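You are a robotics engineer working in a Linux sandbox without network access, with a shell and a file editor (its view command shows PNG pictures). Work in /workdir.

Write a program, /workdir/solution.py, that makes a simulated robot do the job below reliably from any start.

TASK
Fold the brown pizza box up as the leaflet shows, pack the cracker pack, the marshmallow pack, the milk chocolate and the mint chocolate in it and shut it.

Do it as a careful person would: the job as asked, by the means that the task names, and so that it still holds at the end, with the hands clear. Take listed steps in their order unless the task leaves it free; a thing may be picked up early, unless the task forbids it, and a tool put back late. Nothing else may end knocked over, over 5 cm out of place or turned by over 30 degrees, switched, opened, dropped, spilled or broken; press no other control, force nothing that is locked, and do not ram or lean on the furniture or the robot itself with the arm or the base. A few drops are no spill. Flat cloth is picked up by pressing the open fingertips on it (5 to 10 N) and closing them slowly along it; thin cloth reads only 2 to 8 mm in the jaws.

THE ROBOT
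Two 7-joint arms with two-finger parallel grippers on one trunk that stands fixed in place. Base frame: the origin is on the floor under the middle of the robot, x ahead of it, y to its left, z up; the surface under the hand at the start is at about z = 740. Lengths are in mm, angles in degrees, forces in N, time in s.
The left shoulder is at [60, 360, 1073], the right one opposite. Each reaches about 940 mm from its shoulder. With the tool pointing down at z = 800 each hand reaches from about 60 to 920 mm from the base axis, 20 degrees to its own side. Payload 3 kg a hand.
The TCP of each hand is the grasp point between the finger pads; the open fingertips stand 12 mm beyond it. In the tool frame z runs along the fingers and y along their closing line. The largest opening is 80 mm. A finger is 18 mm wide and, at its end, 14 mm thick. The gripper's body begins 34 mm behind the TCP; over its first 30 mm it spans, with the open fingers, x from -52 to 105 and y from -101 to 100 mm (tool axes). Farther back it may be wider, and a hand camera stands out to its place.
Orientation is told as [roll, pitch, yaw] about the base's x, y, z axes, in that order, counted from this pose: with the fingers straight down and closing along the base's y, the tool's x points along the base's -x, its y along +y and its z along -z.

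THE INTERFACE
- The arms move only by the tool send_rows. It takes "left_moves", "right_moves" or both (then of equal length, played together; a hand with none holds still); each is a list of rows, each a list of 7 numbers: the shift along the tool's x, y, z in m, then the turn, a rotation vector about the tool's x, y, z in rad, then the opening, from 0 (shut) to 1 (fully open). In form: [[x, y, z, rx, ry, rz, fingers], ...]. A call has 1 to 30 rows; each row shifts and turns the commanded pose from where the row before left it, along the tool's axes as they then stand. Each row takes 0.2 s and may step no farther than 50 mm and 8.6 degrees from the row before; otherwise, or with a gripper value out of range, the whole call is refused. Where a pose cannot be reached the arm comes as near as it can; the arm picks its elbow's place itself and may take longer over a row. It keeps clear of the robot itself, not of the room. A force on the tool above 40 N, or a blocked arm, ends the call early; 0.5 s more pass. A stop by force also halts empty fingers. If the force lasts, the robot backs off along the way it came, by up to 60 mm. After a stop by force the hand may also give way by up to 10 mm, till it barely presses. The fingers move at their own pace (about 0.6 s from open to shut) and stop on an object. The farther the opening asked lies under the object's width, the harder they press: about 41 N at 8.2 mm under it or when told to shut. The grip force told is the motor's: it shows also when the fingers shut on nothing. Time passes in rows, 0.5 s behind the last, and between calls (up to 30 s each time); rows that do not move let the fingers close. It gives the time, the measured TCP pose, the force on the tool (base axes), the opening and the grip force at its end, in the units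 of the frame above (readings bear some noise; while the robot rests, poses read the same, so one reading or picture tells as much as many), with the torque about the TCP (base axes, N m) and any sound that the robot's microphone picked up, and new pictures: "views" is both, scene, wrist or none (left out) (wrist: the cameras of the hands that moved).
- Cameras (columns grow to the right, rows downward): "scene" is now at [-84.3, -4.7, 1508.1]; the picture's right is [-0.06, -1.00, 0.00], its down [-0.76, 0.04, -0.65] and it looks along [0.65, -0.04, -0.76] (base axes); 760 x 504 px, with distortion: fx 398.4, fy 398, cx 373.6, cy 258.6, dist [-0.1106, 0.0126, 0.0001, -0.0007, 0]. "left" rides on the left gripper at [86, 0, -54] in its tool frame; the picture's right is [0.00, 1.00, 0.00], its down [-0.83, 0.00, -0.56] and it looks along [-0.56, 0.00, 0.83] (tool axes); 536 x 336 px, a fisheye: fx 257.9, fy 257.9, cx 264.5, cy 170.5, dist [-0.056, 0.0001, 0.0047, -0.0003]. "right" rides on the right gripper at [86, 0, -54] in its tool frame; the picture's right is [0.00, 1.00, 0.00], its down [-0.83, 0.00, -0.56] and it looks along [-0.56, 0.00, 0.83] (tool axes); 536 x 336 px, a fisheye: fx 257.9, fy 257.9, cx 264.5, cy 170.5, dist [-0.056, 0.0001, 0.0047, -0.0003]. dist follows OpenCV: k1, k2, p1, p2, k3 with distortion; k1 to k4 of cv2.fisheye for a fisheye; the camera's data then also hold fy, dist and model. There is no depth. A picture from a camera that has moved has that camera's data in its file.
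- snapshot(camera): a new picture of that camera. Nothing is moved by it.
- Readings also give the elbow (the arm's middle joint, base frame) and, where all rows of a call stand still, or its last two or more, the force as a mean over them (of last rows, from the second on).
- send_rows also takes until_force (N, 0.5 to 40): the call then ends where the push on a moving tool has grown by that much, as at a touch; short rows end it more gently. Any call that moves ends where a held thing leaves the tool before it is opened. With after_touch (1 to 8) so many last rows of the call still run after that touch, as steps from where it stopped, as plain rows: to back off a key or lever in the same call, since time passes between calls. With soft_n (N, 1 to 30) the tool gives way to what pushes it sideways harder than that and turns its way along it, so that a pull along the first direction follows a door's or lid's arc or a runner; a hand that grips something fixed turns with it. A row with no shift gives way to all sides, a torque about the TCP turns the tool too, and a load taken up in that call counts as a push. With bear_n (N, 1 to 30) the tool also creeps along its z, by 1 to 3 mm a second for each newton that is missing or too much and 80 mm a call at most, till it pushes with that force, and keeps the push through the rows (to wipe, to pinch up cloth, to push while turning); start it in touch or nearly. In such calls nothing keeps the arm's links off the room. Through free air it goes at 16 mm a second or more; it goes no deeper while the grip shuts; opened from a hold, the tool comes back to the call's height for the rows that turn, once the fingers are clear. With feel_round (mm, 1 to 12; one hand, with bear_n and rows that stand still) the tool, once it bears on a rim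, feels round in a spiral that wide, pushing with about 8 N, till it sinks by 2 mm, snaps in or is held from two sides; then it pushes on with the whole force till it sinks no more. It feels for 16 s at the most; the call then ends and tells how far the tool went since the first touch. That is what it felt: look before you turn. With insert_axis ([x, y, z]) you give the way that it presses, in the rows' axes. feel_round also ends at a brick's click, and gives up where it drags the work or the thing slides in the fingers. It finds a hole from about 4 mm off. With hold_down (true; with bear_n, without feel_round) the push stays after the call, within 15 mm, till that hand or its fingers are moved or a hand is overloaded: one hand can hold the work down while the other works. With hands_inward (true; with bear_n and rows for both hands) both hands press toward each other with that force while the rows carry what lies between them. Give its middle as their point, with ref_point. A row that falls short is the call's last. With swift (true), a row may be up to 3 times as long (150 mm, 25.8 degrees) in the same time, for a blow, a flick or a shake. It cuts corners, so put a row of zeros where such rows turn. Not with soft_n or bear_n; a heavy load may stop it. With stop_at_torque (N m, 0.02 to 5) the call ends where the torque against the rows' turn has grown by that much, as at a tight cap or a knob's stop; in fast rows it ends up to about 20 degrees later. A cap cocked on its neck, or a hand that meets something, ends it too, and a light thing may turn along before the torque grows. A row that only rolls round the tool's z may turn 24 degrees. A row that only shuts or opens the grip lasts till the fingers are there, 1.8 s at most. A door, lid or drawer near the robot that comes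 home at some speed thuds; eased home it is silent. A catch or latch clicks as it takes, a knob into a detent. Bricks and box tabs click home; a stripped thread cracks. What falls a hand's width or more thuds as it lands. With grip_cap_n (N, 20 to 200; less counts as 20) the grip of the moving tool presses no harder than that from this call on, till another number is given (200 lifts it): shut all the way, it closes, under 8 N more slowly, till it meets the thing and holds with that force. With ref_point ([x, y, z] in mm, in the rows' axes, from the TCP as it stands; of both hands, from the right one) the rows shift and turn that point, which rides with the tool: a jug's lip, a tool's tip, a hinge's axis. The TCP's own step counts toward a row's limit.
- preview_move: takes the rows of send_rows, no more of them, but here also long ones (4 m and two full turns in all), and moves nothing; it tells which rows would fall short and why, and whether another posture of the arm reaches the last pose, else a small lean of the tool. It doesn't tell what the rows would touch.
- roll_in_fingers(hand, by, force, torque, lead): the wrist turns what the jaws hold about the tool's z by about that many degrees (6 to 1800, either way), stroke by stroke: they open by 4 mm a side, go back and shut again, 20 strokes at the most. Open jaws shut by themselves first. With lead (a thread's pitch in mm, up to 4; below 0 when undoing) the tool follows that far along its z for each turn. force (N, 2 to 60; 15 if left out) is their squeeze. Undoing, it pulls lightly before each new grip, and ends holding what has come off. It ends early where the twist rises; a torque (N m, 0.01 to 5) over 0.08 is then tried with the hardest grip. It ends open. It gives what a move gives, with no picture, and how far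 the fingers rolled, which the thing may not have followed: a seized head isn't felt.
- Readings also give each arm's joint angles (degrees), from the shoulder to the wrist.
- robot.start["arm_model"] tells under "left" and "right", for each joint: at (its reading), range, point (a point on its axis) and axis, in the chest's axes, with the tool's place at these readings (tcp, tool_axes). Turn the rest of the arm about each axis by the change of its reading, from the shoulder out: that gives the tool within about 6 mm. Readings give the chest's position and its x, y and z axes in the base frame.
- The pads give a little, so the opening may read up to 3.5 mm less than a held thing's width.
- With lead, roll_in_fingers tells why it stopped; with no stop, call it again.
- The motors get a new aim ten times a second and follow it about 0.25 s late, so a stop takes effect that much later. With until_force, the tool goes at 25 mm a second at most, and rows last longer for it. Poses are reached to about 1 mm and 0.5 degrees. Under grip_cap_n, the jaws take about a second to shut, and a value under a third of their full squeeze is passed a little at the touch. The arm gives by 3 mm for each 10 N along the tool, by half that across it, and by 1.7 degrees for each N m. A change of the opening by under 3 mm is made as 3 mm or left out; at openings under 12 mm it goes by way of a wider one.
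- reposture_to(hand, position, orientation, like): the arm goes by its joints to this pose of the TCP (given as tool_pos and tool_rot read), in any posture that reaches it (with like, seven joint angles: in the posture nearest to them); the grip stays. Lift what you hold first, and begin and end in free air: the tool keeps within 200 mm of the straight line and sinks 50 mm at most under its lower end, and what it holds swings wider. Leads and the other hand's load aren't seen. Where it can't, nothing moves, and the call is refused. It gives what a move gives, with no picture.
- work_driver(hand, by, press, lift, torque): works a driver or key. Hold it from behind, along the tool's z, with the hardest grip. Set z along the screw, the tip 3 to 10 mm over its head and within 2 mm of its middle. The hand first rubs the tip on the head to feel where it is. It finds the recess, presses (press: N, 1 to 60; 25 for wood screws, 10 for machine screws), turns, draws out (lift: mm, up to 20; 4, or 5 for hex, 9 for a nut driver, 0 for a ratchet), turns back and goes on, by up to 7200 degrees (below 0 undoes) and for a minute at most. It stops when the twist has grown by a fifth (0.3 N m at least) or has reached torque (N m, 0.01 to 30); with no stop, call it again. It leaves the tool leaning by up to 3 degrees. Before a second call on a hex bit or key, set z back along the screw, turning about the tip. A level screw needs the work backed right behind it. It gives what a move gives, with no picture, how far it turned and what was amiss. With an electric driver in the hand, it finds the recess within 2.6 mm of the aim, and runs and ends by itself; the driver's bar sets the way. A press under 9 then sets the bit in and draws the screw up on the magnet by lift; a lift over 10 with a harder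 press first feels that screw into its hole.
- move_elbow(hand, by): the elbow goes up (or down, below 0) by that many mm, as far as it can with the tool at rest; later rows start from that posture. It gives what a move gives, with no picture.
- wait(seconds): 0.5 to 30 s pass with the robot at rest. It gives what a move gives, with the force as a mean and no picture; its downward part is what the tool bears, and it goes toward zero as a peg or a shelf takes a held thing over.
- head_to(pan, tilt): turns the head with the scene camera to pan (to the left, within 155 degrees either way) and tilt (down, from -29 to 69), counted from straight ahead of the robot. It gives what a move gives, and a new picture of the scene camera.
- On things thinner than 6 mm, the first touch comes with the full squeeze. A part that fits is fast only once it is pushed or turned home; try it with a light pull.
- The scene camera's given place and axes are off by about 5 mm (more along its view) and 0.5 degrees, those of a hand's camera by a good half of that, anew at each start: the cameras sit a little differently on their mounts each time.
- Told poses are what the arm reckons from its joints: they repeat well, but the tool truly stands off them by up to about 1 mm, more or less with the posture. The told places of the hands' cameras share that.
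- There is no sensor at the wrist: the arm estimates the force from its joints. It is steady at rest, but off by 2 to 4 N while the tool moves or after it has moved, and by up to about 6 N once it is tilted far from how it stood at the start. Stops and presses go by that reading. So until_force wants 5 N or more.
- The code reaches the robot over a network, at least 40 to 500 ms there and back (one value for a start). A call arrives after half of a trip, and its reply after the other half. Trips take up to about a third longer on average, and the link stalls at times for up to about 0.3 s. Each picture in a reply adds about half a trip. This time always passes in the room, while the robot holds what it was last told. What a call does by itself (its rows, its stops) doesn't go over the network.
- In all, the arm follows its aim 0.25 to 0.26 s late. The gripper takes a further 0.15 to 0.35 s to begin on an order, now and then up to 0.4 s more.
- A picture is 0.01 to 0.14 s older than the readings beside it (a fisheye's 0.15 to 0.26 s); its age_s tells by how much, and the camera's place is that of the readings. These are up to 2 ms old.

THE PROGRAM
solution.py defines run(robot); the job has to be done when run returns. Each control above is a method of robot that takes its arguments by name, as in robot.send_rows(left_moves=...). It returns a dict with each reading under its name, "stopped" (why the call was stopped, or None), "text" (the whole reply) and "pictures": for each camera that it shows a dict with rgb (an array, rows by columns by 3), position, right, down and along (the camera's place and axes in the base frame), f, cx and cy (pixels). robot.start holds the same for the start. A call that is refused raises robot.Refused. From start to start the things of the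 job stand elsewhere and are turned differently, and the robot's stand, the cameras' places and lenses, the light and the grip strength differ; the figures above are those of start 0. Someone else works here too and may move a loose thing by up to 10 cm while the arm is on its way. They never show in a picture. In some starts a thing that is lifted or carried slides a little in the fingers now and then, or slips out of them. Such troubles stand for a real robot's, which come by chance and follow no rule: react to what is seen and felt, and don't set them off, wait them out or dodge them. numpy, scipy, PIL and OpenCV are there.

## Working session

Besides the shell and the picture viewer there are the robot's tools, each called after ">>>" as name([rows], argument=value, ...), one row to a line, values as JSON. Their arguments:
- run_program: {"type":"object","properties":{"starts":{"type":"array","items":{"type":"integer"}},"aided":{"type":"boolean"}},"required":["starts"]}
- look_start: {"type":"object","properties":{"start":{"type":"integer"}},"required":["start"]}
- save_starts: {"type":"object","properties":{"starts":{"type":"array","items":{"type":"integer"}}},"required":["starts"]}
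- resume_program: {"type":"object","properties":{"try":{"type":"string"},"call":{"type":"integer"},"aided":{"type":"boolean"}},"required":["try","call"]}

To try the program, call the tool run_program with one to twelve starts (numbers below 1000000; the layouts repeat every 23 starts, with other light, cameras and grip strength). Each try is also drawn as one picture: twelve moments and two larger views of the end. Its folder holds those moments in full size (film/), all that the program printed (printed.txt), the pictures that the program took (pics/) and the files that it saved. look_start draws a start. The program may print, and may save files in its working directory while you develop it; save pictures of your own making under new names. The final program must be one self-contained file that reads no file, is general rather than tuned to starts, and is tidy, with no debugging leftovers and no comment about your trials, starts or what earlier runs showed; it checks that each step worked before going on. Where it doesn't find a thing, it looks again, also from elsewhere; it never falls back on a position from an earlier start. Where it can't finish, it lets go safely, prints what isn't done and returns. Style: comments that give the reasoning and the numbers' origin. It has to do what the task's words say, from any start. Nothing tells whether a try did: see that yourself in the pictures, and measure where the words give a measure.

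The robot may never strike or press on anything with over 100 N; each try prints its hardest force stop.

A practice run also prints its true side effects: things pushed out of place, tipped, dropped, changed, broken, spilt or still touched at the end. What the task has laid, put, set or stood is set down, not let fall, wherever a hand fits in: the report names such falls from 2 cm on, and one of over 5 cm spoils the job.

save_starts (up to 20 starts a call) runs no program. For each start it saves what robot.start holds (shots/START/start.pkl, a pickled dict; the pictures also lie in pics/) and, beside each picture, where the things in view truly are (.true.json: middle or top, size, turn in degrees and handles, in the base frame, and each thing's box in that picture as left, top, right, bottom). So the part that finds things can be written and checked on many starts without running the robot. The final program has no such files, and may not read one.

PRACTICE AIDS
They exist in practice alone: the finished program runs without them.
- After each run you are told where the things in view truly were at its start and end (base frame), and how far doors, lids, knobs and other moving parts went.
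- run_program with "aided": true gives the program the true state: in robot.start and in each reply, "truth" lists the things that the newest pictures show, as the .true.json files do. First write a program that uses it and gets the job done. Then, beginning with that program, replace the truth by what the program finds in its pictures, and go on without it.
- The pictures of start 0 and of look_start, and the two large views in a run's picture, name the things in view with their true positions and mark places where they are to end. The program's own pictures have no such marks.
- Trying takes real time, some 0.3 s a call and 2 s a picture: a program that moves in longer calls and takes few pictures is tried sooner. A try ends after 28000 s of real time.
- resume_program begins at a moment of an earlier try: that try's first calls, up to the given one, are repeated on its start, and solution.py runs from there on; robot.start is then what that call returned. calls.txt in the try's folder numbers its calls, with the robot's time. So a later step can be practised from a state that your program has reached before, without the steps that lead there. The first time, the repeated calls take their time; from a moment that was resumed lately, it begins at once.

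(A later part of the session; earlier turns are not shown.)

```bash
cd /workdir; sed -n 1480,1928p solution.py
```

```text
        self.box = goal
        self.go_together(HANDS, at, (-2.5, 1), step=2)
        self.go_together(HANDS, at, (6.5, 1), step=3)

    def set_out(self):
        """Clears the packs away and lays the blank square in front of the robot, its front end over the edge."""
        def act():
            self.clear_packs()
            planned = self.box
            self.look()
            if apart(self.box, planned) < 15:       # else other packs may now be in its way
                self.carry(self.places[0])

        def has_worked():
            self.look()
            return apart(self.box, self.places[0], 100) < 9

        self.insist(act, has_worked, 5)

    # ---- Folding ----

    def buckle(self, rims, hands):
        """No finger gets under a rim that lies flat.  So fingertips push on the free edges till the creases buckle,
        and follow the edges up to 55 degrees.  From there the rims spring back to 27."""
        both = len(hands) == 2

        def go(*points, **options):
            self.go_together(hands, rims.finger, *points, **options)

        def push():
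            return np.mean([self.arms.force(hand) @ self.box.axes @ rims.outward[hand] for hand in hands])

        def squeeze(x, z, wanted):
            # Two arms yield 1 mm each to at most 3.5 N; one arm against the other's hold 1 mm to 1.8 N.
            for _ in range(5):
                force = push() - idle
                if force > wanted - 2:
                    return x, force
                x -= (wanted - force) / (3.5 if both else 1.8)
                if x < rims.edge - (15 if both else 26):
                    break
                go((x, z), step=0.8)
            if push() - idle < wanted - 7:
                raise Trouble('the fingers missed the edge')
            return x, push() - idle

        def on_arc(angle, share=1):
            """Aims so far past the edge that the arms' give (3.3 N a mm upward) leaves a push along the rim, which
            keeps the finger from slipping, and one across it, which bends the crease."""
            along = share * np.interp(angle, (first, 30), (force, 17))
            across = share * np.interp(angle, (first, 20), (force * sin(first), 4.5))
            return (rims.hinge + rims.width * cos(angle) - (along * cos(angle) + across * sin(angle)) / stiffness,
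                    0.6 + rims.width * sin(angle) - (along * sin(angle) - across * cos(angle)) / 3.3)

        go((rims.edge + 3.5, 0.5), step=1.5)
        idle = push()
        # Lifting the edges gives the push a lever.  It takes more friction where the other hand holds the blank down.
        x, _ = squeeze(rims.edge + 0.5, 0.5, 18 if rims.pair and not both else 9)
        go((x, 8), step=1.5)
        x, force = squeeze(x, 8, 25)                # the creases give at about 19 N
        first = math.degrees(math.asin(7.4 / rims.width))
        stiffness = force / (rims.hinge + rims.width * cos(first) - x)
        go(*map(on_arc, [*np.arange(first + 2, 35, 2), *np.arange(36, 56, 2.5)]))
        # The pads grip the edges, so they leave by the way they came, lest they drag the rims down.
        go(*[on_arc(angle, (angle - 32) / 22) for angle in (50, 46, 42, 38, 35, 32)])
        go((rims.hinge + (rims.width + 8) * cos(32), (rims.width + 8) * sin(32)), step=3)
        go((rims.edge + 6, 22), step=6)

    def push_over(self, rims, hand, start):
        def go(*points, **options):
            self.go_together([hand], rims.finger, *points, **options)

        go(*map(rims.behind, [*np.arange(start, rims.peak - 1, 4), rims.peak]))
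        self.arms.wait(rims.hold)                   # a crease takes more set while it is held
        go(*map(rims.behind, np.arange(rims.peak - 2, 88 if rims.pair else 40, -8)))
        if rims.pair:
            go((rims.foot[0], *rims.behind(90)[1:]), rims.foot, step=5)
        self.folds[rims.names[hand]] = SET * rims.peak

    def raise_rims(self, rims):
        """Folds up those of the rims that do not stand yet.  Pushed over together, the light blank would slide toward
        the weaker crease.  So one finger stands still as a stop: against a low rim, or at the foot of a finished one."""
        def near(hand, more, out=0):
            x, z, lean = rims.behind(angles[hand] + more)
            return rims.finger(hand, max(x, out), z, lean)

        angles = {hand: self.angle(name) for hand, name in rims.names.items()}
        to_do = sorted((hand for hand in angles if angles[hand] < rims.enough), key=lambda hand: -angles[hand])
        rims.level = dict.fromkeys(angles, 0)
        self.go_together(angles, rims.finger, (rims.edge + 4.5, 60))
        rims.level = self.feel_table({hand: rims.finger(hand, rims.edge + 4.5, 0) for hand in angles})
        free = angles.keys() - to_do
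        if angles[to_do[0]] < 10:
            # One rim alone would not buckle but tilt the blank, so a free hand presses that down with about 22 N,
            # just inside its own rim: farther in, the wrists would meet.
            over = (rims.edge + 4.5, 70), (48, 70, -2), (48, 10, -2)
            self.go_together(free, rims.finger, *over)
            self.go_together(free, rims.finger, (48, -8, -2), step=3)
            self.buckle(rims, to_do)
            angles.update(dict.fromkeys(to_do, 27))
            self.go_together(free, rims.finger, *over[::-1], (rims.edge + 4.5, 20))
        self.go_together(free, rims.finger, (rims.edge, 8, 0), rims.foot, step=5)
        self.go_together(to_do, near, (-5, rims.edge + 6), (-5,), step=5)
        self.go_together(to_do, near, (3,), step=2)
        for hand in to_do:
            if angles[hand] >= 10:
                self.push_over(rims, hand, angles[hand] + 7)
        self.go_together(angles, rims.finger, (rims.edge + 4.5, 12, 0), step=6)
        self.go_together(angles, rims.finger, (rims.edge + 4.5, 90, 0))

    def rims_stand(self, rims):
        # The lookouts see a rim at about 60 degrees edge on, and then cannot make it out.
        self.look()
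        return min([self.measure(name, unclear=60) for name in rims.names.values()]) >= rims.enough

    def fold_pair(self, part, *figures):
        def act():
            self.keep_place(self.places[0])
            self.raise_rims(rims)

        rims = Rims({hand: f'{hand} {part}' for hand in HANDS}, *figures)
        self.insist(act, lambda: self.rims_stand(rims), 5)

    def fold_sides(self):
        # At 142 degrees the ears meet the flat front and back walls.  The front wall later draws the sides upright.
        self.fold_pair('side', SIDE_Y * Y, FLOOR_X, WALL, 146, 10, 70)

    def fold_wings(self):
        # They have to rest near the upright to go inside the sides by themselves.
        self.fold_pair('wing', WING_Y * Y, LID_X, RIM, 160, 3, 80)

    def turn_ears(self, ears):
        """Pinches two ears across from each other and turns them in; each hand holds the box for the other."""
        def at(hand, angle, opening, z=31):
            way = vec(-SIDE[hand] * sin(angle), ends[hand] * cos(angle), 0)
            return hand_at(vec(SIDE[hand] * FLOOR_X, ends[hand] * 81, z) + 42 * way, -Z, -way, opening)

        def as_found(hand, *rest):
            return at(hand, found[hand], *rest)

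        def clear(hand, x, y):
            return hand_at((SIDE[hand] * x, ends[hand] * y, 90), -Z, SIDE[hand] * X, 34)

        ends = {hand: PANELS[name][3][1] for hand, name in ears.items()}        # -1 in front, 1 at the back
        found = {hand: min(self.angle(name), 90) for hand, name in ears.items()}
        self.keep_place(self.places[0])
        self.go_together(HANDS, clear, (135, 75))
        self.go_together(HANDS, as_found, (34, 80))
        self.go_together(HANDS, as_found, (34,), step=12)
        self.go_together(HANDS, as_found, (0,), rows=2)
        self.check_pinch(HANDS)
        for hand in HANDS:
            self.go(hand, *[at(hand, angle, 0) for angle in np.linspace(found[hand], 148, 20)])
            self.check_pinch([hand])
            self.folds[ears[hand]] = 86
        self.arms.wait(3)
        self.go_together(HANDS, at, *[(angle, 0) for angle in range(140, 99, -8)])
        self.go_together(HANDS, at, (100, 26), rows=2)
        self.go_together(HANDS, at, (100, 26, 58))
        self.go_together(HANDS, clear, (125, 75))

    def fold_ears(self):
        def has_worked():
            self.look()
            return min([self.measure(name) for name in ears.values()]) > 70

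        for left, right in (('front', 'back'), ('back', 'front')):
            ears = {'left': f'left {left} ear', 'right': f'right {right} ear'}
            self.insist(lambda: self.turn_ears(ears), has_worked)

    def hold_down(self):
        """The right hand presses on the lid with about 20 N, leaning out of the left hand's way."""
        def at(z):
            return hand_at((0, 215, z + FINGER_X * sin(35)), -Z * cos(35) - X * sin(35), X, 80)
        self.go('right', at(90), at(12))
        self.go('right', at(-4), step=4)

    def lift_front(self):
        """From beyond the table's edge, the left hand pushes on the free end of the front wall's strip and swings
        it up about the crease at the floor."""
        def at(y, z, lean=0):
            return corner_at(vec(0, y, z), -Y, lean)

        def on_arc(angle, push):
            return at(-FLOOR_Y - 98 * cos(angle) + push, 99 * sin(angle) - 5, -np.clip(0.55 * (angle - 55), 0, 25))

        self.go('left', at(TIP_Y - 10, 90), at(TIP_Y - 10, 20))
        self.go('left', at(TIP_Y - 10, -8), step=8)
        self.go('left', at(TIP_Y + 4, -8), step=2)
        self.go('left', at(TIP_Y + 7, 18), step=3)
        self.go('left', *[on_arc(angle, 5 if angle < 62 else 7) for angle in range(18, 100, 3)])
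        self.arms.wait(3)
        self.go('left', *[on_arc(angle, -2) for angle in range(95, 44, -6)], at(-170, 110))
        self.folds['front'] = 55

    def crease_top(self):
        """Pinches the inner wall and bends the strip at the first of its two close creases.  Left to itself the
        second one takes all the bend, and the tabs then miss their slots.  A push along the wall keeps it straight."""
        def at(front, top, inner, push=0, opening=0, along=22):
            ways = [vec(0, -cos(angle), sin(angle)) for angle in np.cumsum((front, top, inner))]
            return hand_at(vec(0, -FLOOR_Y, HALF) + vec(WALL - push, 7, along) @ ways, -ways[2], -X, opening)

        def through(*keys):
            self.go('left', *[at(*point) for a, b in zip(keys, keys[1:]) for point in np.linspace(a, b, 6)[1:]])

        found = self.angle('front'), 2, 1, 0
        self.go('left', at(*found, 60, 75))
        self.go('left', at(*found, 60), step=12)
        self.go('left', at(*found), rows=2)
        self.check_pinch(['left'])
        through(found, (82, 6, 4, 2), (82, 14, 8, 5), (80, 32, 8, 5), (62, 55, 8, 4), (40, 88, 4, 3))
        self.folds.update(front=66, top=58)
        self.arms.wait(3)
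        through((40, 88, 4, 3), (48, 54, 0, 0))
        self.go('left', at(48, 54, 0, 0, 30), rows=2)
        self.go('left', at(48, 42, 0, 0, 30, 65), step=15)

    def edge_along(self, *points):
        """The left hand, astride the front wall, goes slowly through these points; the jaws settle at each."""
        for point in points:
            self.go('left', astride(*point), step=3, rows=4)

    def roll_in(self):
        """The open left hand rolls the inner wall over the ears with its inner finger, while its outer finger backs
        the front wall."""
        if self.angle('inner') < 30:
            # The inner wall has to press the ears down, and so draw the sides upright, before the front wall
            # is upright: else that gets between the sides and blocks them.
            self.go('left', astride(-189, 125, 40), astride(-189, 80, 40), astride(-130, 80, 40))
            self.edge_along((-118, 74, 40), (-110.5, 57.5, 38, -8), (-103, 41, 36, -15), (-89, 39, 38, -15), (-89, 41, 45, -5))
        else:                                       # it has been in before, and now hangs over the ears like a hook
            self.go('left', astride(-170, 100, 42, -40), astride(-150, 28, 42, -40))
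            self.edge_along((-104, 36, 42, -40), (-88, 41, 42, -40), (-88, 42, 44, -20), (-90, 43, 46))
        self.edge_along((-89, 34, 45))
        self.rise(['right'], 110)                   # from here on the jaws hold the wall against themselves
        self.edge_along((-88, 27, 40), (-88, 18, 32), (-90, 20, 33, 8), (-90, 12, 33, 8))

    def press_tabs(self):
        """Works the inner wall's two tabs into their slots, till both have clicked."""
        for _ in range(10):
            # Leaning inward, the inner pad lifts the tabs over the floor.
            self.edge_along((-89, 11.5, 23, 8), (-89, 11, 17, 8), (-87.5, 11, 14))
            # The palm, 46 mm above the tips, then bears on the wall with 10 N, so that the tabs drop as the jaws shut.
            # If they stick on the floor short of their slots, it eases off till the jaws have come down to three layers.
            self.edge_along((-87.5, 2, 14))
            for z in (2, 4, 6, 8):
                self.edge_along((-80.5, z, 0))
                if self.arms.opening('left') < 10:
                    break
            # The wall only creeps down between the pads.  With these off the card, the palm presses it home with 20 N.
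            self.edge_along((-80.5, 0, 0))
            self.arms.wait(3)
            self.edge_along((-84.5, 0, 8), (-89, 1, 17), (-91, -3, 21))
            if self.arms.clicks >= 2:
                break
        self.folds.update({'front': 90, 'top': 86, 'inner': 94, 'left side': 89, 'right side': 89,
                           'left front ear': 90, 'right front ear': 90})
        self.go('left', astride(-120, 12, 75), rows=2)
        self.go('left', astride(-105, 100, 80))

    def end_overhangs(self):
        """Whether the fingers can get down at the strip's end while its crease lies on the table."""
        end = self.box.out([(x, TIP_Y + 7, 0) for x in (-FINGER_Y, FINGER_Y)])
        return on_table(self.table, end).max() < -6 and on_table(self.table, self.box.out(-FLOOR_Y * Y)) > 8

    def fold_front(self):
        def act():
            self.keep_place(self.places[0], anyway=self.angle('front') < 30 and not self.end_overhangs())
            self.hold_down()
            if self.angle('front') < 30:
                self.lift_front()
            if self.angle('top') < 30:
                self.crease_top()
            self.roll_in()
            self.press_tabs()

        def has_worked():
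            # The tabs click as they lock.  Should that go unheard, the pictures decide: they meet over half of the
            # locked wall's marks, and a quarter if it has sprung out again.
            self.look()
            if self.angle('inner') > 80:
                if self.arms.clicks >= 2 or share_met(fit_box(self.views, self.box, self.folds)[2], ['top', 'inner']) > 0.5:
                    return True
                self.folds.update(front=55, top=52, inner=62)
                self.locate()
            self.measure('front')
            return False

        self.insist(act, has_worked, 4)

    def fold_flap(self):
        """The flap gets only half a crease: the lid has no catch but the flap's spring against the front wall.
        The left hand holds the box against the push, and draws it to where the right hand reaches."""
        def act():
            self.go('right', corner_at(vec(60, 230, 200), X))
            self.clamp(pose)
            if self.angle('flap') < flap.enough:
                self.drag(pose, self.places[1])
                self.go('right', corner_at(vec(0, 300, 130), Y, -6, -1))
                self.raise_rims(flap)
                self.go('right', corner_at(vec(100, 220, 180), Y, -6, -1))
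            self.drag(pose, self.places[2])
            self.go('left', pose, rows=2)

        flap, pose = Rims({'right': 'flap'}, 0 * Y, FLAP_Y, RIM, 94, 2, 36), front_clamp()
        self.insist(act, lambda: self.rims_stand(flap))

    # ---- Packing ----

    def lies_packed(self, name):
        self.look(['left'])
        place = PLACES[name]
        x, y, z = self.box.into(self.packs[name].out(corners(name))).T
        return (abs(x).max() < place.half_width and place.front < y.min() and y.max() < place.back
                and z.max() < place.level + PACKS[name][2] + 3)

    def pack(self):
        for name in PLACES:
            self.insist(lambda: self.move_pack(name, standing_box(self.box), True), lambda: self.lies_packed(name), 8)
            self.packed.add(name)

    # ---- Shutting ----

    def raise_back(self):
        """Pinches the flap and pulls the lid up by it, so that the back wall's crease bends and not the lid's."""
        def pinch(back, flap, opening=0, along=18):
            slope = back + flap
            return hand_at(on_flap(back, 0, flap, along), -vec(0, cos(slope), sin(slope)), X, opening)

        def above(y, z, opening):
            return hand_at((0, y, z), -Z, X, opening)

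        def through(*keys):
            self.go('right', *[pinch(*point) for a, b in zip(keys, keys[1:]) for point in np.linspace(a, b, 12)[1:]])

        self.go('right', above(FLAP_Y + 13, 80, 34))
        self.go('right', above(FLAP_Y + 13, 16, 34), step=15)
        self.go('right', above(FLAP_Y, 20, 34), step=4)
        self.go('right', above(FLAP_Y, 20, 0))
        self.check_pinch(['right'])
        through((0, 90), (35, 52), (92, 47))
        self.check_pinch(['right'])
        self.folds.update(back=35, lid=5)
        self.arms.wait(2)
        through((92, 47), (34, 52))
        self.go('right', pinch(34, 52, 80), rows=2)
        self.go('right', pinch(34, 52, 80, -5), step=8)

    def lower_lid(self):
        """The right hand's rear finger pushes the lid over, while the left hand holds the light box by a corner."""
        def behind(back, lid, along):
            if back + lid >= 90:
                return rear_finger_at(on_lid(back, lid, along, -HALF))
            # Up to the upright the pad pushes the lid's end.  The flap, 40 mm long, then stands between fingers of
            # 46 mm; so the hand leans back, or its palm would catch the flap and straighten it.
            lean, depth = -min(0.65 * (90 - back - lid), 25), np.interp(back + lid, (45, 78), (5, 12.5))
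            return rear_finger_at(on_lid(back, lid, LID + HALF, -HALF) + depth * vec(0, sin(lean), -cos(lean)), lean)

        def press(z, out=0):
            across = -X * cos(51) - Z * sin(51)
            return hand_at(vec(-73.5 - out, -87, z) - FINGER_X * across, X * sin(51) - Z * cos(51), across)

        def through(*keys):
            self.go('right', *[behind(*point) for a, b in zip(keys, keys[1:]) for point in np.linspace(a, b, 12)])

        self.go('left', press(70), press(58))
        self.go('left', press(45), step=3)
        start, bent = (self.angle('back') - 2, self.angle('lid') - 5, 147), self.angle('lid') + 3
        if self.arms.aim['right'].p[2] > TABLE_Z + 200:         # it comes from a look, not from the flap
            self.go('right', raised(behind(*start), 90))
            self.go('right', behind(*start), step=12)
        # The back wall's crease gives first, till the wall meets the ears; the lid keeps what bend it had.
        through(start, (80, bent, 147), (90, max(bent, 17), 146), (91, max(bent, 47), 148))
        self.folds.update(SPRUNG)
        self.go('left', press(60), press(70, 50))
        self.go('right', *[behind(*point) for point in np.linspace((91, 47, 148), (90, 58, 145), 5)[1:]])

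    def tuck_flap(self):
        """The right hand straddles the lid's end: its rear finger presses the lid down while its front finger bends
        the flap inside the front wall.  The left hand stands behind the back wall against that push."""
        def straddle(gape, flap, along=28, more=0):
            front = on_flap(86, 94 - gape, flap, along, -HALF)
            rear = min((on_lid(86, 94 - gape, d, -HALF) for d in range(50, 150)),
                       key=lambda point: abs(np.linalg.norm(point - front) - 80))
            _, y, z = rear - front
            return rear_finger_at(rear + more * Y, math.degrees(math.atan2(z, y)))

        def on_top(gape, along=100):
            return rear_finger_at(on_lid(86, 94 - gape, along, -HALF))

        self.go('left', backstop(-170, 110, 110), backstop(-60, 110, 90), backstop(-25, 100, 32))
        self.go('left', backstop(-25, 87.5, 32), step=4)
        # The front finger comes from well above the flap: met edge on, that would be pushed straight.
        self.go('right', straddle(30, 10), step=6)
        keys = (30, 10, 28, 0), (30, 44, 28, 0), (21, 80, 28, 3), (18, 98, 28, 5), (13, 98, 28, 5), (9.5, 92, 22, 4)
        self.go('right', *[straddle(*point) for a, b in zip(keys, keys[1:]) for point in np.linspace(a, b, 8)[1:]])
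        self.go('right', on_top(9.5), step=4)
        self.go('right', on_top(-2), step=2)
        self.arms.move({'right': [self.box.pose(on_top(30))], 'left': [self.box.pose(backstop(-25, 110, 40))]}, 6)
        self.arms.move({'right': [self.box.pose(on_top(60, 140))], 'left': [self.box.pose(backstop(-120, 120, 100))]})

    def shut(self):
        def act():
            if self.angle('back') < 20:
                self.keep_place(self.places[2])
                pose = front_clamp(-35, 35, 45)
                self.clamp(pose)
                self.raise_back()
                self.go('left', pose, rows=2)
                self.go('left', drawn_back(pose, 50))
            if self.angle('back') + self.angle('lid') < 150:
                self.lower_lid()
            self.tuck_flap()

        def has_worked():
            self.rise(['right'], 250)               # clear of a lid that springs up
            if self.angle('lid') < 10:              # the go ended before the lid was bent
                self.look()
                return False
            self.folds.update(SHUT)
            self.views = self.views_from_above(HANDS)
            if not self.locate(enough=0.5):         # a sprung lid meets up to 0.4 of a shut one's marks
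                if self.locate_by_pack():
                    return False
                self.look()
            return self.angle('back') + self.measure('lid') > 176

        self.look()
        self.insist(act, has_worked)


def run(robot):
    job = Job(robot)
    steps = [('finding the things', job.survey), ('setting out the blank', job.set_out),
             ('folding the sides', job.fold_sides), ('folding the ears', job.fold_ears),
             ('folding the front wall', job.fold_front), ('folding the wings', job.fold_wings),
             ('folding the flap', job.fold_flap), ('packing', job.pack), ('shutting the lid', job.shut)]
    try:
        while steps:
            steps[0][1]()
            del steps[0]
        print('The box is folded, packed and shut.')
    except Exception as trouble:                    # whatever went wrong, the hands have to let go
        print(f'Stopped at {steps[0][0]}: {trouble}.  Not done: {", ".join(name for name, _ in steps)}.')
    try:
        job.let_go()
        job.stand_aside(*HANDS)
    except (Trouble, robot.Refused) as trouble:
        print(f'The hands could not be drawn back: {trouble}.')
```

>>> run_program(starts=[244,245,246,247,248,249,250,251,252,253,254,255])

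```text
start 244: the program ran to its end; ended at 783 s after 425 calls; force stops 0; side effects: none; picture: runs/083_start244/film.png
truly, at the start (base frame, mm): brown pizza box middle [569.0, -70.0, 741.0], turned -130.0 degrees; cracker pack middle [890.0, -42.0, 751.0], turned -56.0 degrees; brown pizza box inside top [571.0, -71.0, 743.0], turned -130.0 degrees; marshmallow pack middle [777.0, 57.0, 752.0], turned 53.0 degrees; milk chocolate middle [828.0, 152.0, 748.0], turned 162.0 degrees; mint chocolate middle [763.0, 221.0, 748.0], turned -29.0 degrees; brown pizza box right back ear middle [585.0, -218.0, 741.0], turned to 0.0 degrees (shut 90.0, open 0.0); brown pizza box right side middle [503.0, -149.0, 741.0], turned to 0.0 degrees (shut 90.0, open 0.0); brown pizza box back wall middle [652.0, -140.0, 741.0], turned to -0.0 degrees (shut 90.0, open 0.0); brown pizza box right lid wing middle [672.0, -280.0, 741.0], turned to 0.0 degrees (shut 90.0, open 0.0); brown pizza box lid middle [730.0, -207.0, 741.0], turned to 0.0 degrees (shut 90.0, open 0.0); brown pizza box right front ear middle [419.0, -77.0, 741.0], turned to -0.0 degrees (shut 90.0, open 0.0); brown pizza box left back ear middle [718.0, -62.0, 741.0], turned to 0.0 degrees (shut 90.0, open 0.0); brown pizza box left side middle [636.0, 8.0, 741.0], turned to 0.0 degrees (shut 90.0, open 0.0); brown pizza box front wall middle [487.0, 0.0, 741.0], turned to -0.0 degrees (shut 90.0, open 0.0); brown pizza box left lid wing middle [793.0, -138.0, 741.0], turned to 0.0 degrees (shut 90.0, open 0.0)
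truly, at the end (base frame, mm): brown pizza box inside top [480.0, -111.0, 743.0], turned -89.0 degrees; brown pizza box right lid wing middle [483.0, -186.0, 770.0], turned to 88.2 degrees (shut 90.0, open 0.0); brown pizza box right side middle [479.0, -190.0, 766.0], turned to 89.3 degrees (shut 90.0, open 0.0); brown pizza box lid middle [485.0, -111.0, 788.0], turned to 93.3 degrees (shut 90.0, open 0.0); brown pizza box wall top middle [397.0, -112.0, 790.0], turned to 87.7 degrees (shut 90.0, open 0.0); brown pizza box lid flap middle [405.0, -112.0, 768.0], turned to 86.3 degrees (shut 90.0, open 0.0); brown pizza box inner wall middle [401.0, -112.0, 766.0], turned to 91.5 degrees (shut 90.0, open 0.0); brown pizza box front wall middle [394.0, -112.0, 766.0], turned to 89.4 degrees (shut 90.0, open 0.0); brown pizza box back wall middle [563.0, -109.0, 766.0], turned to 87.4 degrees (shut 90.0, open 0.0)
truly, parts that move: brown pizza box right back ear turns from 90 (shut) to 0 (open) degrees: 0 at the start, -8.9 to 147.7 on the way, 89.4 at the end; brown pizza box right side turns from 90 (shut) to 0 (open) degrees: 0 at the start, 0 to 140.4 on the way, 89.3 at the end; brown pizza box back wall turns from 90 (shut) to 0 (open) degrees: -0 at the start, -1.2 to 90.5 on the way, 87.4 at the end; brown pizza box right lid wing turns from 90 (shut) to 0 (open) degrees: 0 at the start, 0 to 155 on the way, 88.2 at the end; brown pizza box lid turns from 90 (shut) to 0 (open) degrees: 0 at the start, -1.2 to 93.3 on the way, 93.3 at the end; brown pizza box right front ear turns from 90 (shut) to 0 (open) degrees: -0 at the start, -8.6 to 148.3 on the way, 89.6 at the end; brown pizza box left back ear turns from 90 (shut) to 0 (open) degrees: 0 at the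 start, -6.9 to 148.1 on the way, 89.4 at the end; brown pizza box left side turns from 90 (shut) to 0 (open) degrees: 0 at the start, 0 to 139.4 on the way, 89.3 at the end
The box is folded, packed and shut.

start 245: the program ran to its end; ended at 843 s after 401 calls; force stops 0; side effects: none; picture: runs/083_start245/film.png
truly, at the start (base frame, mm): brown pizza box middle [518.0, -94.0, 741.0], turned -110.0 degrees; cracker pack middle [852.0, 61.0, 751.0], turned 169.0 degrees; brown pizza box inside top [520.0, -95.0, 743.0], turned -110.0 degrees; marshmallow pack middle [705.0, 227.0, 752.0], turned -7.0 degrees; milk chocolate middle [610.0, 123.0, 748.0], turned -18.0 degrees; mint chocolate middle [694.0, 71.0, 748.0], turned 69.0 degrees; brown pizza box right lid wing middle [688.0, -255.0, 741.0], turned to 0.0 degrees (shut 90.0, open 0.0); brown pizza box right back ear middle [584.0, -228.0, 741.0], turned to 0.0 degrees (shut 90.0, open 0.0); brown pizza box lid middle [717.0, -167.0, 741.0], turned to 0.0 degrees (shut 90.0, open 0.0); brown pizza box back wall middle [620.0, -131.0, 741.0], turned to -0.0 degrees (shut 90.0, open 0.0); brown pizza box lid flap middle [809.0, -200.0, 741.0], turned to 0.0 degrees (shut 90.0, open 0.0); brown pizza box right side middle [483.0, -191.0, 741.0], turned to 0.0 degrees (shut 90.0, open 0.0); brown pizza box left lid wing middle [751.0, -80.0, 741.0], turned to 0.0 degrees (shut 90.0, open 0.0); brown pizza box left back ear middle [654.0, -35.0, 741.0], turned to 0.0 degrees (shut 90.0, open 0.0); leaflet middle [932.0, -360.0, 873.0], turned -135.0 degrees; brown pizza box left side middle [553.0, 3.0, 741.0], turned to 0.0 degrees (shut 90.0, open 0.0)
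truly, at the end (base frame, mm): brown pizza box inside top [463.0, -100.0, 743.0], turned -90.0 degrees; brown pizza box right lid wing middle [466.0, -175.0, 770.0], turned to 88.2 degrees (shut 90.0, open 0.0); brown pizza box right side middle [462.0, -179.0, 766.0], turned to 89.4 degrees (shut 90.0, open 0.0); brown pizza box lid middle [468.0, -100.0, 788.0], turned to 93.5 degrees (shut 90.0, open 0.0); brown pizza box wall top middle [380.0, -100.0, 790.0], turned to 86.0 degrees (shut 90.0, open 0.0); brown pizza box lid flap middle [389.0, -100.0, 767.0], turned to 86.1 degrees (shut 90.0, open 0.0); brown pizza box back wall middle [547.0, -99.0, 766.0], turned to 87.4 degrees (shut 90.0, open 0.0); brown pizza box inner wall middle [384.0, -100.0, 766.0], turned to 93.1 degrees (shut 90.0, open 0.0); brown pizza box front wall middle [377.0, -100.0, 766.0], turned to 89.4 degrees (shut 90.0, open 0.0)
truly, parts that move: brown pizza box right lid wing turns from 90 (shut) to 0 (open) degrees: 0 at the start, 0 to 153.5 on the way, 88.2 at the end; brown pizza box right back ear turns from 90 (shut) to 0 (open) degrees: 0 at the start, -9.7 to 148.5 on the way, 89.5 at the end; brown pizza box lid turns from 90 (shut) to 0 (open) degrees: 0 at the start, -1.2 to 93.5 on the way, 93.5 at the end; brown pizza box back wall turns from 90 (shut) to 0 (open) degrees: -0 at the start, -1.1 to 90.5 on the way, 87.4 at the end; brown pizza box lid flap turns from 90 (shut) to 0 (open) degrees: 0 at the start, 0 to 101.5 on the way, 86.1 at the end; brown pizza box right side turns from 90 (shut) to 0 (open) degrees: 0 at the start, 0 to 140.8 on the way, 89.4 at the end; brown pizza box left lid wing turns from 90 (shut) to 0 (open) degrees: 0 at the start, 0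 to 153.7 on the way, 88.2 at the end; brown pizza box left back ear turns from 90 (shut) to 0 (open) degrees: 0 at the start, -8.8 to 148.4 on the way, 89.5 at the end
The mint chocolate slipped out.
The box is folded, packed and shut.

start 246: the program ran to its end; ended at 759 s after 391 calls; force stops 0; side effects: none; picture: runs/083_start246/film.png
truly, at the start (base frame, mm): brown pizza box middle [544.0, -37.0, 741.0], turned -138.0 degrees; cracker pack middle [735.0, 48.0, 751.0], turned -152.0 degrees; brown pizza box inside top [545.0, -39.0, 743.0], turned -138.0 degrees; marshmallow pack middle [882.0, 154.0, 752.0], turned 81.0 degrees; milk chocolate middle [528.0, 164.0, 748.0], turned 49.0 degrees; mint chocolate middle [675.0, 189.0, 748.0], turned 170.0 degrees; brown pizza box left front ear middle [546.0, 113.0, 741.0], turned to -0.0 degrees (shut 90.0, open 0.0); brown pizza box right back ear middle [541.0, -186.0, 741.0], turned to 0.0 degrees (shut 90.0, open 0.0); brown pizza box right side middle [468.0, -107.0, 741.0], turned to 0.0 degrees (shut 90.0, open 0.0); brown pizza box inner wall middle [435.0, 83.0, 741.0], turned to -0.0 degrees (shut 90.0, open 0.0); brown pizza box back wall middle [617.0, -117.0, 741.0], turned to -0.0 degrees (shut 90.0, open 0.0); brown pizza box right lid wing middle [620.0, -258.0, 741.0], turned to 0.0 degrees (shut 90.0, open 0.0); brown pizza box wall top middle [453.0, 63.0, 741.0], turned to -0.0 degrees (shut 90.0, open 0.0); brown pizza box front wall middle [471.0, 43.0, 741.0], turned to -0.0 degrees (shut 90.0, open 0.0); brown pizza box lid middle [687.0, -193.0, 741.0], turned to 0.0 degrees (shut 90.0, open 0.0); brown pizza box right front ear middle [394.0, -26.0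, 741.0], turned to -0.0 degrees (shut 90.0, open 0.0)
truly, at the end (base frame, mm): brown pizza box inside top [451.0, -79.0, 743.0], turned -89.0 degrees; brown pizza box right lid wing middle [455.0, -154.0, 770.0], turned to 88.1 degrees (shut 90.0, open 0.0); brown pizza box right side middle [451.0, -158.0, 766.0], turned to 89.3 degrees (shut 90.0, open 0.0); brown pizza box lid middle [457.0, -79.0, 788.0], turned to 93.4 degrees (shut 90.0, open 0.0); brown pizza box wall top middle [369.0, -80.0, 790.0], turned to 88.0 degrees (shut 90.0, open 0.0); brown pizza box back wall middle [535.0, -78.0, 766.0], turned to 87.4 degrees (shut 90.0, open 0.0); brown pizza box lid flap middle [377.0, -80.0, 768.0], turned to 86.3 degrees (shut 90.0, open 0.0); brown pizza box inner wall middle [372.0, -80.0, 766.0], turned to 91.2 degrees (shut 90.0, open 0.0); brown pizza box front wall middle [365.0, -80.0, 766.0], turned to 89.4 degrees (shut 90.0, open 0.0)
truly, parts that move: brown pizza box left front ear turns from 90 (shut) to 0 (open) degrees: -0 at the start, -8.3 to 147.7 on the way, 89.6 at the end; brown pizza box right back ear turns from 90 (shut) to 0 (open) degrees: 0 at the start, -7.9 to 147.8 on the way, 89.5 at the end; brown pizza box right side turns from 90 (shut) to 0 (open) degrees: 0 at the start, 0 to 139.9 on the way, 89.3 at the end; brown pizza box inner wall turns from 90 (shut) to 0 (open) degrees: -0 at the start, -0.3 to 110.3 on the way, 91.2 at the end; brown pizza box back wall turns from 90 (shut) to 0 (open) degrees: -0 at the start, -1.1 to 90.5 on the way, 87.4 at the end; brown pizza box right lid wing turns from 90 (shut) to 0 (open) degrees: 0 at the start, 0 to 154.3 on the way, 88.1 at the end; brown pizza box wall top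 turns from 90 (shut) to 0 (open) degrees: -0 at the start, -0.1 to 98.5 on the way, 88 at the end; brown pizza box front wall turns from 90 (shut) to 0 (open) degrees: -0 at the start, -0 to 91.1 on the way, 89.4 at the end
The box is folded, packed and shut.

start 247: the program ran to its end; ended at 768 s after 398 calls; force stops 0; side effects: none; picture: runs/083_start247/film.png
truly, at the start (base frame, mm): brown pizza box middle [447.0, -141.0, 741.0], turned -92.0 degrees; cracker pack middle [753.0, 64.0, 751.0], turned 23.0 degrees; brown pizza box inside top [449.0, -141.0, 743.0], turned -92.0 degrees; marshmallow pack middle [484.0, 157.0, 752.0], turned -56.0 degrees; milk chocolate middle [607.0, 43.0, 748.0], turned -151.0 degrees; mint chocolate middle [442.0, 52.0, 748.0], turned -12.0 degrees; brown pizza box right back ear middle [550.0, -248.0, 741.0], turned to 0.0 degrees (shut 90.0, open 0.0); brown pizza box right side middle [443.0, -244.0, 741.0], turned to 0.0 degrees (shut 90.0, open 0.0); brown pizza box back wall middle [555.0, -145.0, 741.0], turned to -0.0 degrees (shut 90.0, open 0.0); brown pizza box right lid wing middle [657.0, -243.0, 741.0], turned to 0.0 degrees (shut 90.0, open 0.0); brown pizza box lid middle [658.0, -150.0, 741.0], turned to 0.0 degrees (shut 90.0, open 0.0); brown pizza box right front ear middle [333.0, -239.0, 741.0], turned to -0.0 degrees (shut 90.0, open 0.0); brown pizza box front wall middle [339.0, -136.0, 741.0], turned to -0.0 degrees (shut 90.0, open 0.0); brown pizza box left back ear middle [559.0, -43.0, 741.0], turned to 0.0 degrees (shut 90.0, open 0.0); brown pizza box left side middle [451.0, -38.0, 741.0], turned to 0.0 degrees (shut 90.0, open 0.0); brown pizza box wall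 top middle [311.0, -135.0, 741.0], turned to -0.0 degrees (shut 90.0, open 0.0)
truly, at the end (base frame, mm): brown pizza box inside top [448.0, -120.0, 743.0], turned -89.0 degrees; brown pizza box right lid wing middle [452.0, -195.0, 769.0], turned to 88.3 degrees (shut 90.0, open 0.0); brown pizza box right side middle [448.0, -199.0, 766.0], turned to 89.4 degrees (shut 90.0, open 0.0); brown pizza box lid middle [454.0, -120.0, 787.0], turned to 94.1 degrees (shut 90.0, open 0.0); brown pizza box wall top middle [365.0, -122.0, 790.0], turned to 85.6 degrees (shut 90.0, open 0.0); brown pizza box back wall middle [532.0, -119.0, 766.0], turned to 87.5 degrees (shut 90.0, open 0.0); brown pizza box lid flap middle [374.0, -122.0, 766.0], turned to 85.6 degrees (shut 90.0, open 0.0); brown pizza box inner wall middle [369.0, -122.0, 766.0], turned to 93.6 degrees (shut 90.0, open 0.0); brown pizza box front wall middle [362.0, -122.0, 766.0], turned to 89.4 degrees (shut 90.0, open 0.0); brown pizza box left lid wing middle [450.0, -45.0, 769.0], turned to 88.2 degrees (shut 90.0, open 0.0)
truly, parts that move: brown pizza box right back ear turns from 90 (shut) to 0 (open) degrees: 0 at the start, -7.7 to 148.1 on the way, 89.6 at the end; brown pizza box right side turns from 90 (shut) to 0 (open) degrees: 0 at the start, 0 to 139.8 on the way, 89.4 at the end; brown pizza box back wall turns from 90 (shut) to 0 (open) degrees: -0 at the start, -1.2 to 90.5 on the way, 87.5 at the end; brown pizza box right lid wing turns from 90 (shut) to 0 (open) degrees: 0 at the start, 0 to 154.5 on the way, 88.3 at the end; brown pizza box lid turns from 90 (shut) to 0 (open) degrees: 0 at the start, -1.1 to 94.1 on the way, 94.1 at the end; brown pizza box right front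 ear turns from 90 (shut) to 0 (open) degrees: -0 at the start, -7.4 to 148.3 on the way, 89.6 at the end; brown pizza box front wall turns from 90 (shut) to 0 (open) degrees: -0 at the start, -0 to 91.2 on the way, 89.4 at the end; brown pizza box left back ear turns from 90 (shut) to 0 (open) degrees: 0 at the start, -6.8 to 148.2 on the way, 89.7 at the end
The mint chocolate slipped out.
The box is folded, packed and shut.

start 248: the program ran to its end; ended at 822 s after 400 calls; force stops 0; side effects: none; picture: runs/083_start248/film.png
truly, at the start (base frame, mm): brown pizza box middle [520.0, -98.0, 741.0], turned -119.0 degrees; cracker pack middle [846.0, -132.0, 751.0], turned 85.0 degrees; brown pizza box inside top [522.0, -99.0, 743.0], turned -119.0 degrees; marshmallow pack middle [788.0, 68.0, 752.0], turned 109.0 degrees; milk chocolate middle [681.0, 112.0, 748.0], turned -134.0 degrees; mint chocolate middle [764.0, 191.0, 748.0], turned 143.0 degrees; brown pizza box right back ear middle [564.0, -240.0, 741.0], turned to 0.0 degrees (shut 90.0, open 0.0); brown pizza box right lid wing middle [662.0, -284.0, 741.0], turned to 0.0 degrees (shut 90.0, open 0.0); brown pizza box back wall middle [615.0, -151.0, 741.0], turned to -0.0 degrees (shut 90.0, open 0.0); brown pizza box right side middle [470.0, -188.0, 741.0], turned to 0.0 degrees (shut 90.0, open 0.0); brown pizza box left front ear middle [474.0, 46.0, 741.0], turned to -0.0 degrees (shut 90.0, open 0.0); brown pizza box lid middle [705.0, -201.0, 741.0], turned to 0.0 degrees (shut 90.0, open 0.0); brown pizza box left side middle [571.0, -8.0, 741.0], turned to 0.0 degrees (shut 90.0, open 0.0); brown pizza box lid flap middle [790.0, -249.0, 741.0], turned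 to 0.0 degrees (shut 90.0, open 0.0); brown pizza box left lid wing middle [753.0, -121.0, 741.0], turned to 0.0 degrees (shut 90.0, open 0.0); brown pizza box left back ear middle [664.0, -60.0, 741.0], turned to 0.0 degrees (shut 90.0, open 0.0)
truly, at the end (base frame, mm): brown pizza box inside top [464.0, -118.0, 743.0], turned -90.0 degrees; brown pizza box right lid wing middle [466.0, -194.0, 771.0], turned to 87.7 degrees (shut 90.0, open 0.0); brown pizza box right side middle [462.0, -198.0, 766.0], turned to 89.2 degrees (shut 90.0, open 0.0); brown pizza box lid middle [469.0, -118.0, 790.0], turned to 92.6 degrees (shut 90.0, open 0.0); brown pizza box wall top middle [381.0, -119.0, 790.0], turned to 88.0 degrees (shut 90.0, open 0.0); brown pizza box lid flap middle [389.0, -119.0, 770.0], turned to 87.0 degrees (shut 90.0, open 0.0); brown pizza box back wall middle [547.0, -118.0, 766.0], turned to 87.3 degrees (shut 90.0, open 0.0); brown pizza box inner wall middle [385.0, -119.0, 766.0], turned to 91.1 degrees (shut 90.0, open 0.0); brown pizza box front wall middle [378.0, -119.0, 766.0], turned to 89.4 degrees (shut 90.0, open 0.0); brown pizza box left lid wing middle [466.0, -43.0, 771.0], turned to 88.1 degrees (shut 90.0, open 0.0)
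truly, parts that move: brown pizza box right back ear turns from 90 (shut) to 0 (open) degrees: 0 at the start, -6.8 to 148 on the way, 89.4 at the end; brown pizza box right lid wing turns from 90 (shut) to 0 (open) degrees: 0 at the start, 0 to 151.7 on the way, 87.7 at the end; brown pizza box back wall turns from 90 (shut) to 0 (open) degrees: -0 at the start, -1.2 to 90.5 on the way, 87.3 at the end; brown pizza box right side turns from 90 (shut) to 0 (open) degrees: 0 at the start, 0 to 139.3 on the way, 89.2 at the end; brown pizza box left front ear turns from 90 (shut) to 0 (open) degrees: -0 at the start, -6.7 to 147.8 on the way, 89.6 at the end; brown pizza box lid turns from 90 (shut) to 0 (open) degrees: 0 at the start, -1.1 to 92.6 on the way, 92.6 at the end; brown pizza box left side turns from 90 (shut) to 0 (open) degrees: 0 at the start, 0 to 139.2 on the way, 89.2 at the end; brown pizza box lid flap turns from 90 (shut) to 0 (open) degrees: 0 at the start, 0 to 101.9 on the way, 87 at the end
The box is folded, packed and shut.

start 249: the program ran to its end; ended at 1003 s after 487 calls; force stops 0; side effects: none; picture: runs/083_start249/film.png
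truly, at the start (base frame, mm): brown pizza box middle [576.0, -84.0, 741.0], turned -153.0 degrees; cracker pack middle [849.0, -59.0, 751.0], turned 86.0 degrees; brown pizza box inside top [577.0, -85.0, 743.0], turned -153.0 degrees; marshmallow pack middle [901.0, 101.0, 752.0], turned 98.0 degrees; milk chocolate middle [773.0, 40.0, 748.0], turned -148.0 degrees; mint chocolate middle [738.0, 121.0, 748.0], turned -94.0 degrees; brown pizza box back wall middle [625.0, -180.0, 741.0], turned to -0.0 degrees (shut 90.0, open 0.0); brown pizza box right back ear middle [533.0, -226.0, 741.0], turned to 0.0 degrees (shut 90.0, open 0.0); brown pizza box inner wall middle [503.0, 61.0, 741.0], turned to -0.0 degrees (shut 90.0, open 0.0); brown pizza box lid middle [671.0, -272.0, 741.0], turned to 0.0 degrees (shut 90.0, open 0.0); brown pizza box right lid wing middle [590.0, -317.0, 741.0], turned to 0.0 degrees (shut 90.0, open 0.0); brown pizza box wall top middle [515.0, 37.0, 741.0], turned to -0.0 degrees (shut 90.0, open 0.0); brown pizza box right side middle [484.0, -130.0, 741.0], turned to 0.0 degrees (shut 90.0, open 0.0); brown pizza box left back ear middle [716.0, -133.0, 741.0], turned to 0.0 degrees (shut 90.0, open 0.0); brown pizza box left front ear middle [618.0, 61.0, 741.0], turned to -0.0 degrees (shut 90.0, open 0.0); brown pizza box left lid wing middle [756.0, -233.0, 741.0], turned to 0.0 degrees (shut 90.0, open 0.0)
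truly, at the end (base frame, mm): brown pizza box inside top [479.0, -109.0, 743.0], turned -89.0 degrees; brown pizza box right side middle [479.0, -189.0, 766.0], turned to 89.5 degrees (shut 90.0, open 0.0); brown pizza box right lid wing middle [483.0, -184.0, 769.0], turned to 88.6 degrees (shut 90.0, open 0.0); brown pizza box lid middle [485.0, -109.0, 787.0], turned to 94.2 degrees (shut 90.0, open 0.0); brown pizza box wall top middle [397.0, -110.0, 790.0], turned to 87.4 degrees (shut 90.0, open 0.0); brown pizza box lid flap middle [405.0, -110.0, 765.0], turned to 85.5 degrees (shut 90.0, open 0.0); brown pizza box inner wall middle [401.0, -110.0, 766.0], turned to 91.8 degrees (shut 90.0, open 0.0); brown pizza box front wall middle [393.0, -110.0, 766.0], turned to 89.4 degrees (shut 90.0, open 0.0); brown pizza box back wall middle [563.0, -108.0, 766.0], turned to 87.5 degrees (shut 90.0, open 0.0)
truly, parts that move: brown pizza box back wall turns from 90 (shut) to 0 (open) degrees: -0 at the start, -1.2 to 90.5 on the way, 87.5 at the end; brown pizza box right back ear turns from 90 (shut) to 0 (open) degrees: 0 at the start, -6.6 to 148 on the way, 89.5 at the end; brown pizza box inner wall turns from 90 (shut) to 0 (open) degrees: -0 at the start, -0 to 107.2 on the way, 91.8 at the end; brown pizza box lid turns from 90 (shut) to 0 (open) degrees: 0 at the start, -1.2 to 94.2 on the way, 94.2 at the end; brown pizza box right lid wing turns from 90 (shut) to 0 (open) degrees: 0 at the start, 0 to 155.4 on the way, 88.6 at the end; brown pizza box wall top turns from 90 (shut) to 0 (open) degrees: -0 at the start, -0 to 98.4 on the way, 87.4 at the end; brown pizza box right side turns from 90 (shut) to 0 (open) degrees: 0 at the start, 0 to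 139 on the way, 89.5 at the end; brown pizza box left back ear turns from 90 (shut) to 0 (open) degrees: 0 at the start, -6.8 to 148.1 on the way, 89.5 at the end
The box is folded, packed and shut.

start 250: the program ran to its end; ended at 900 s after 424 calls; force stops 0; side effects: none; picture: runs/083_start250/film.png
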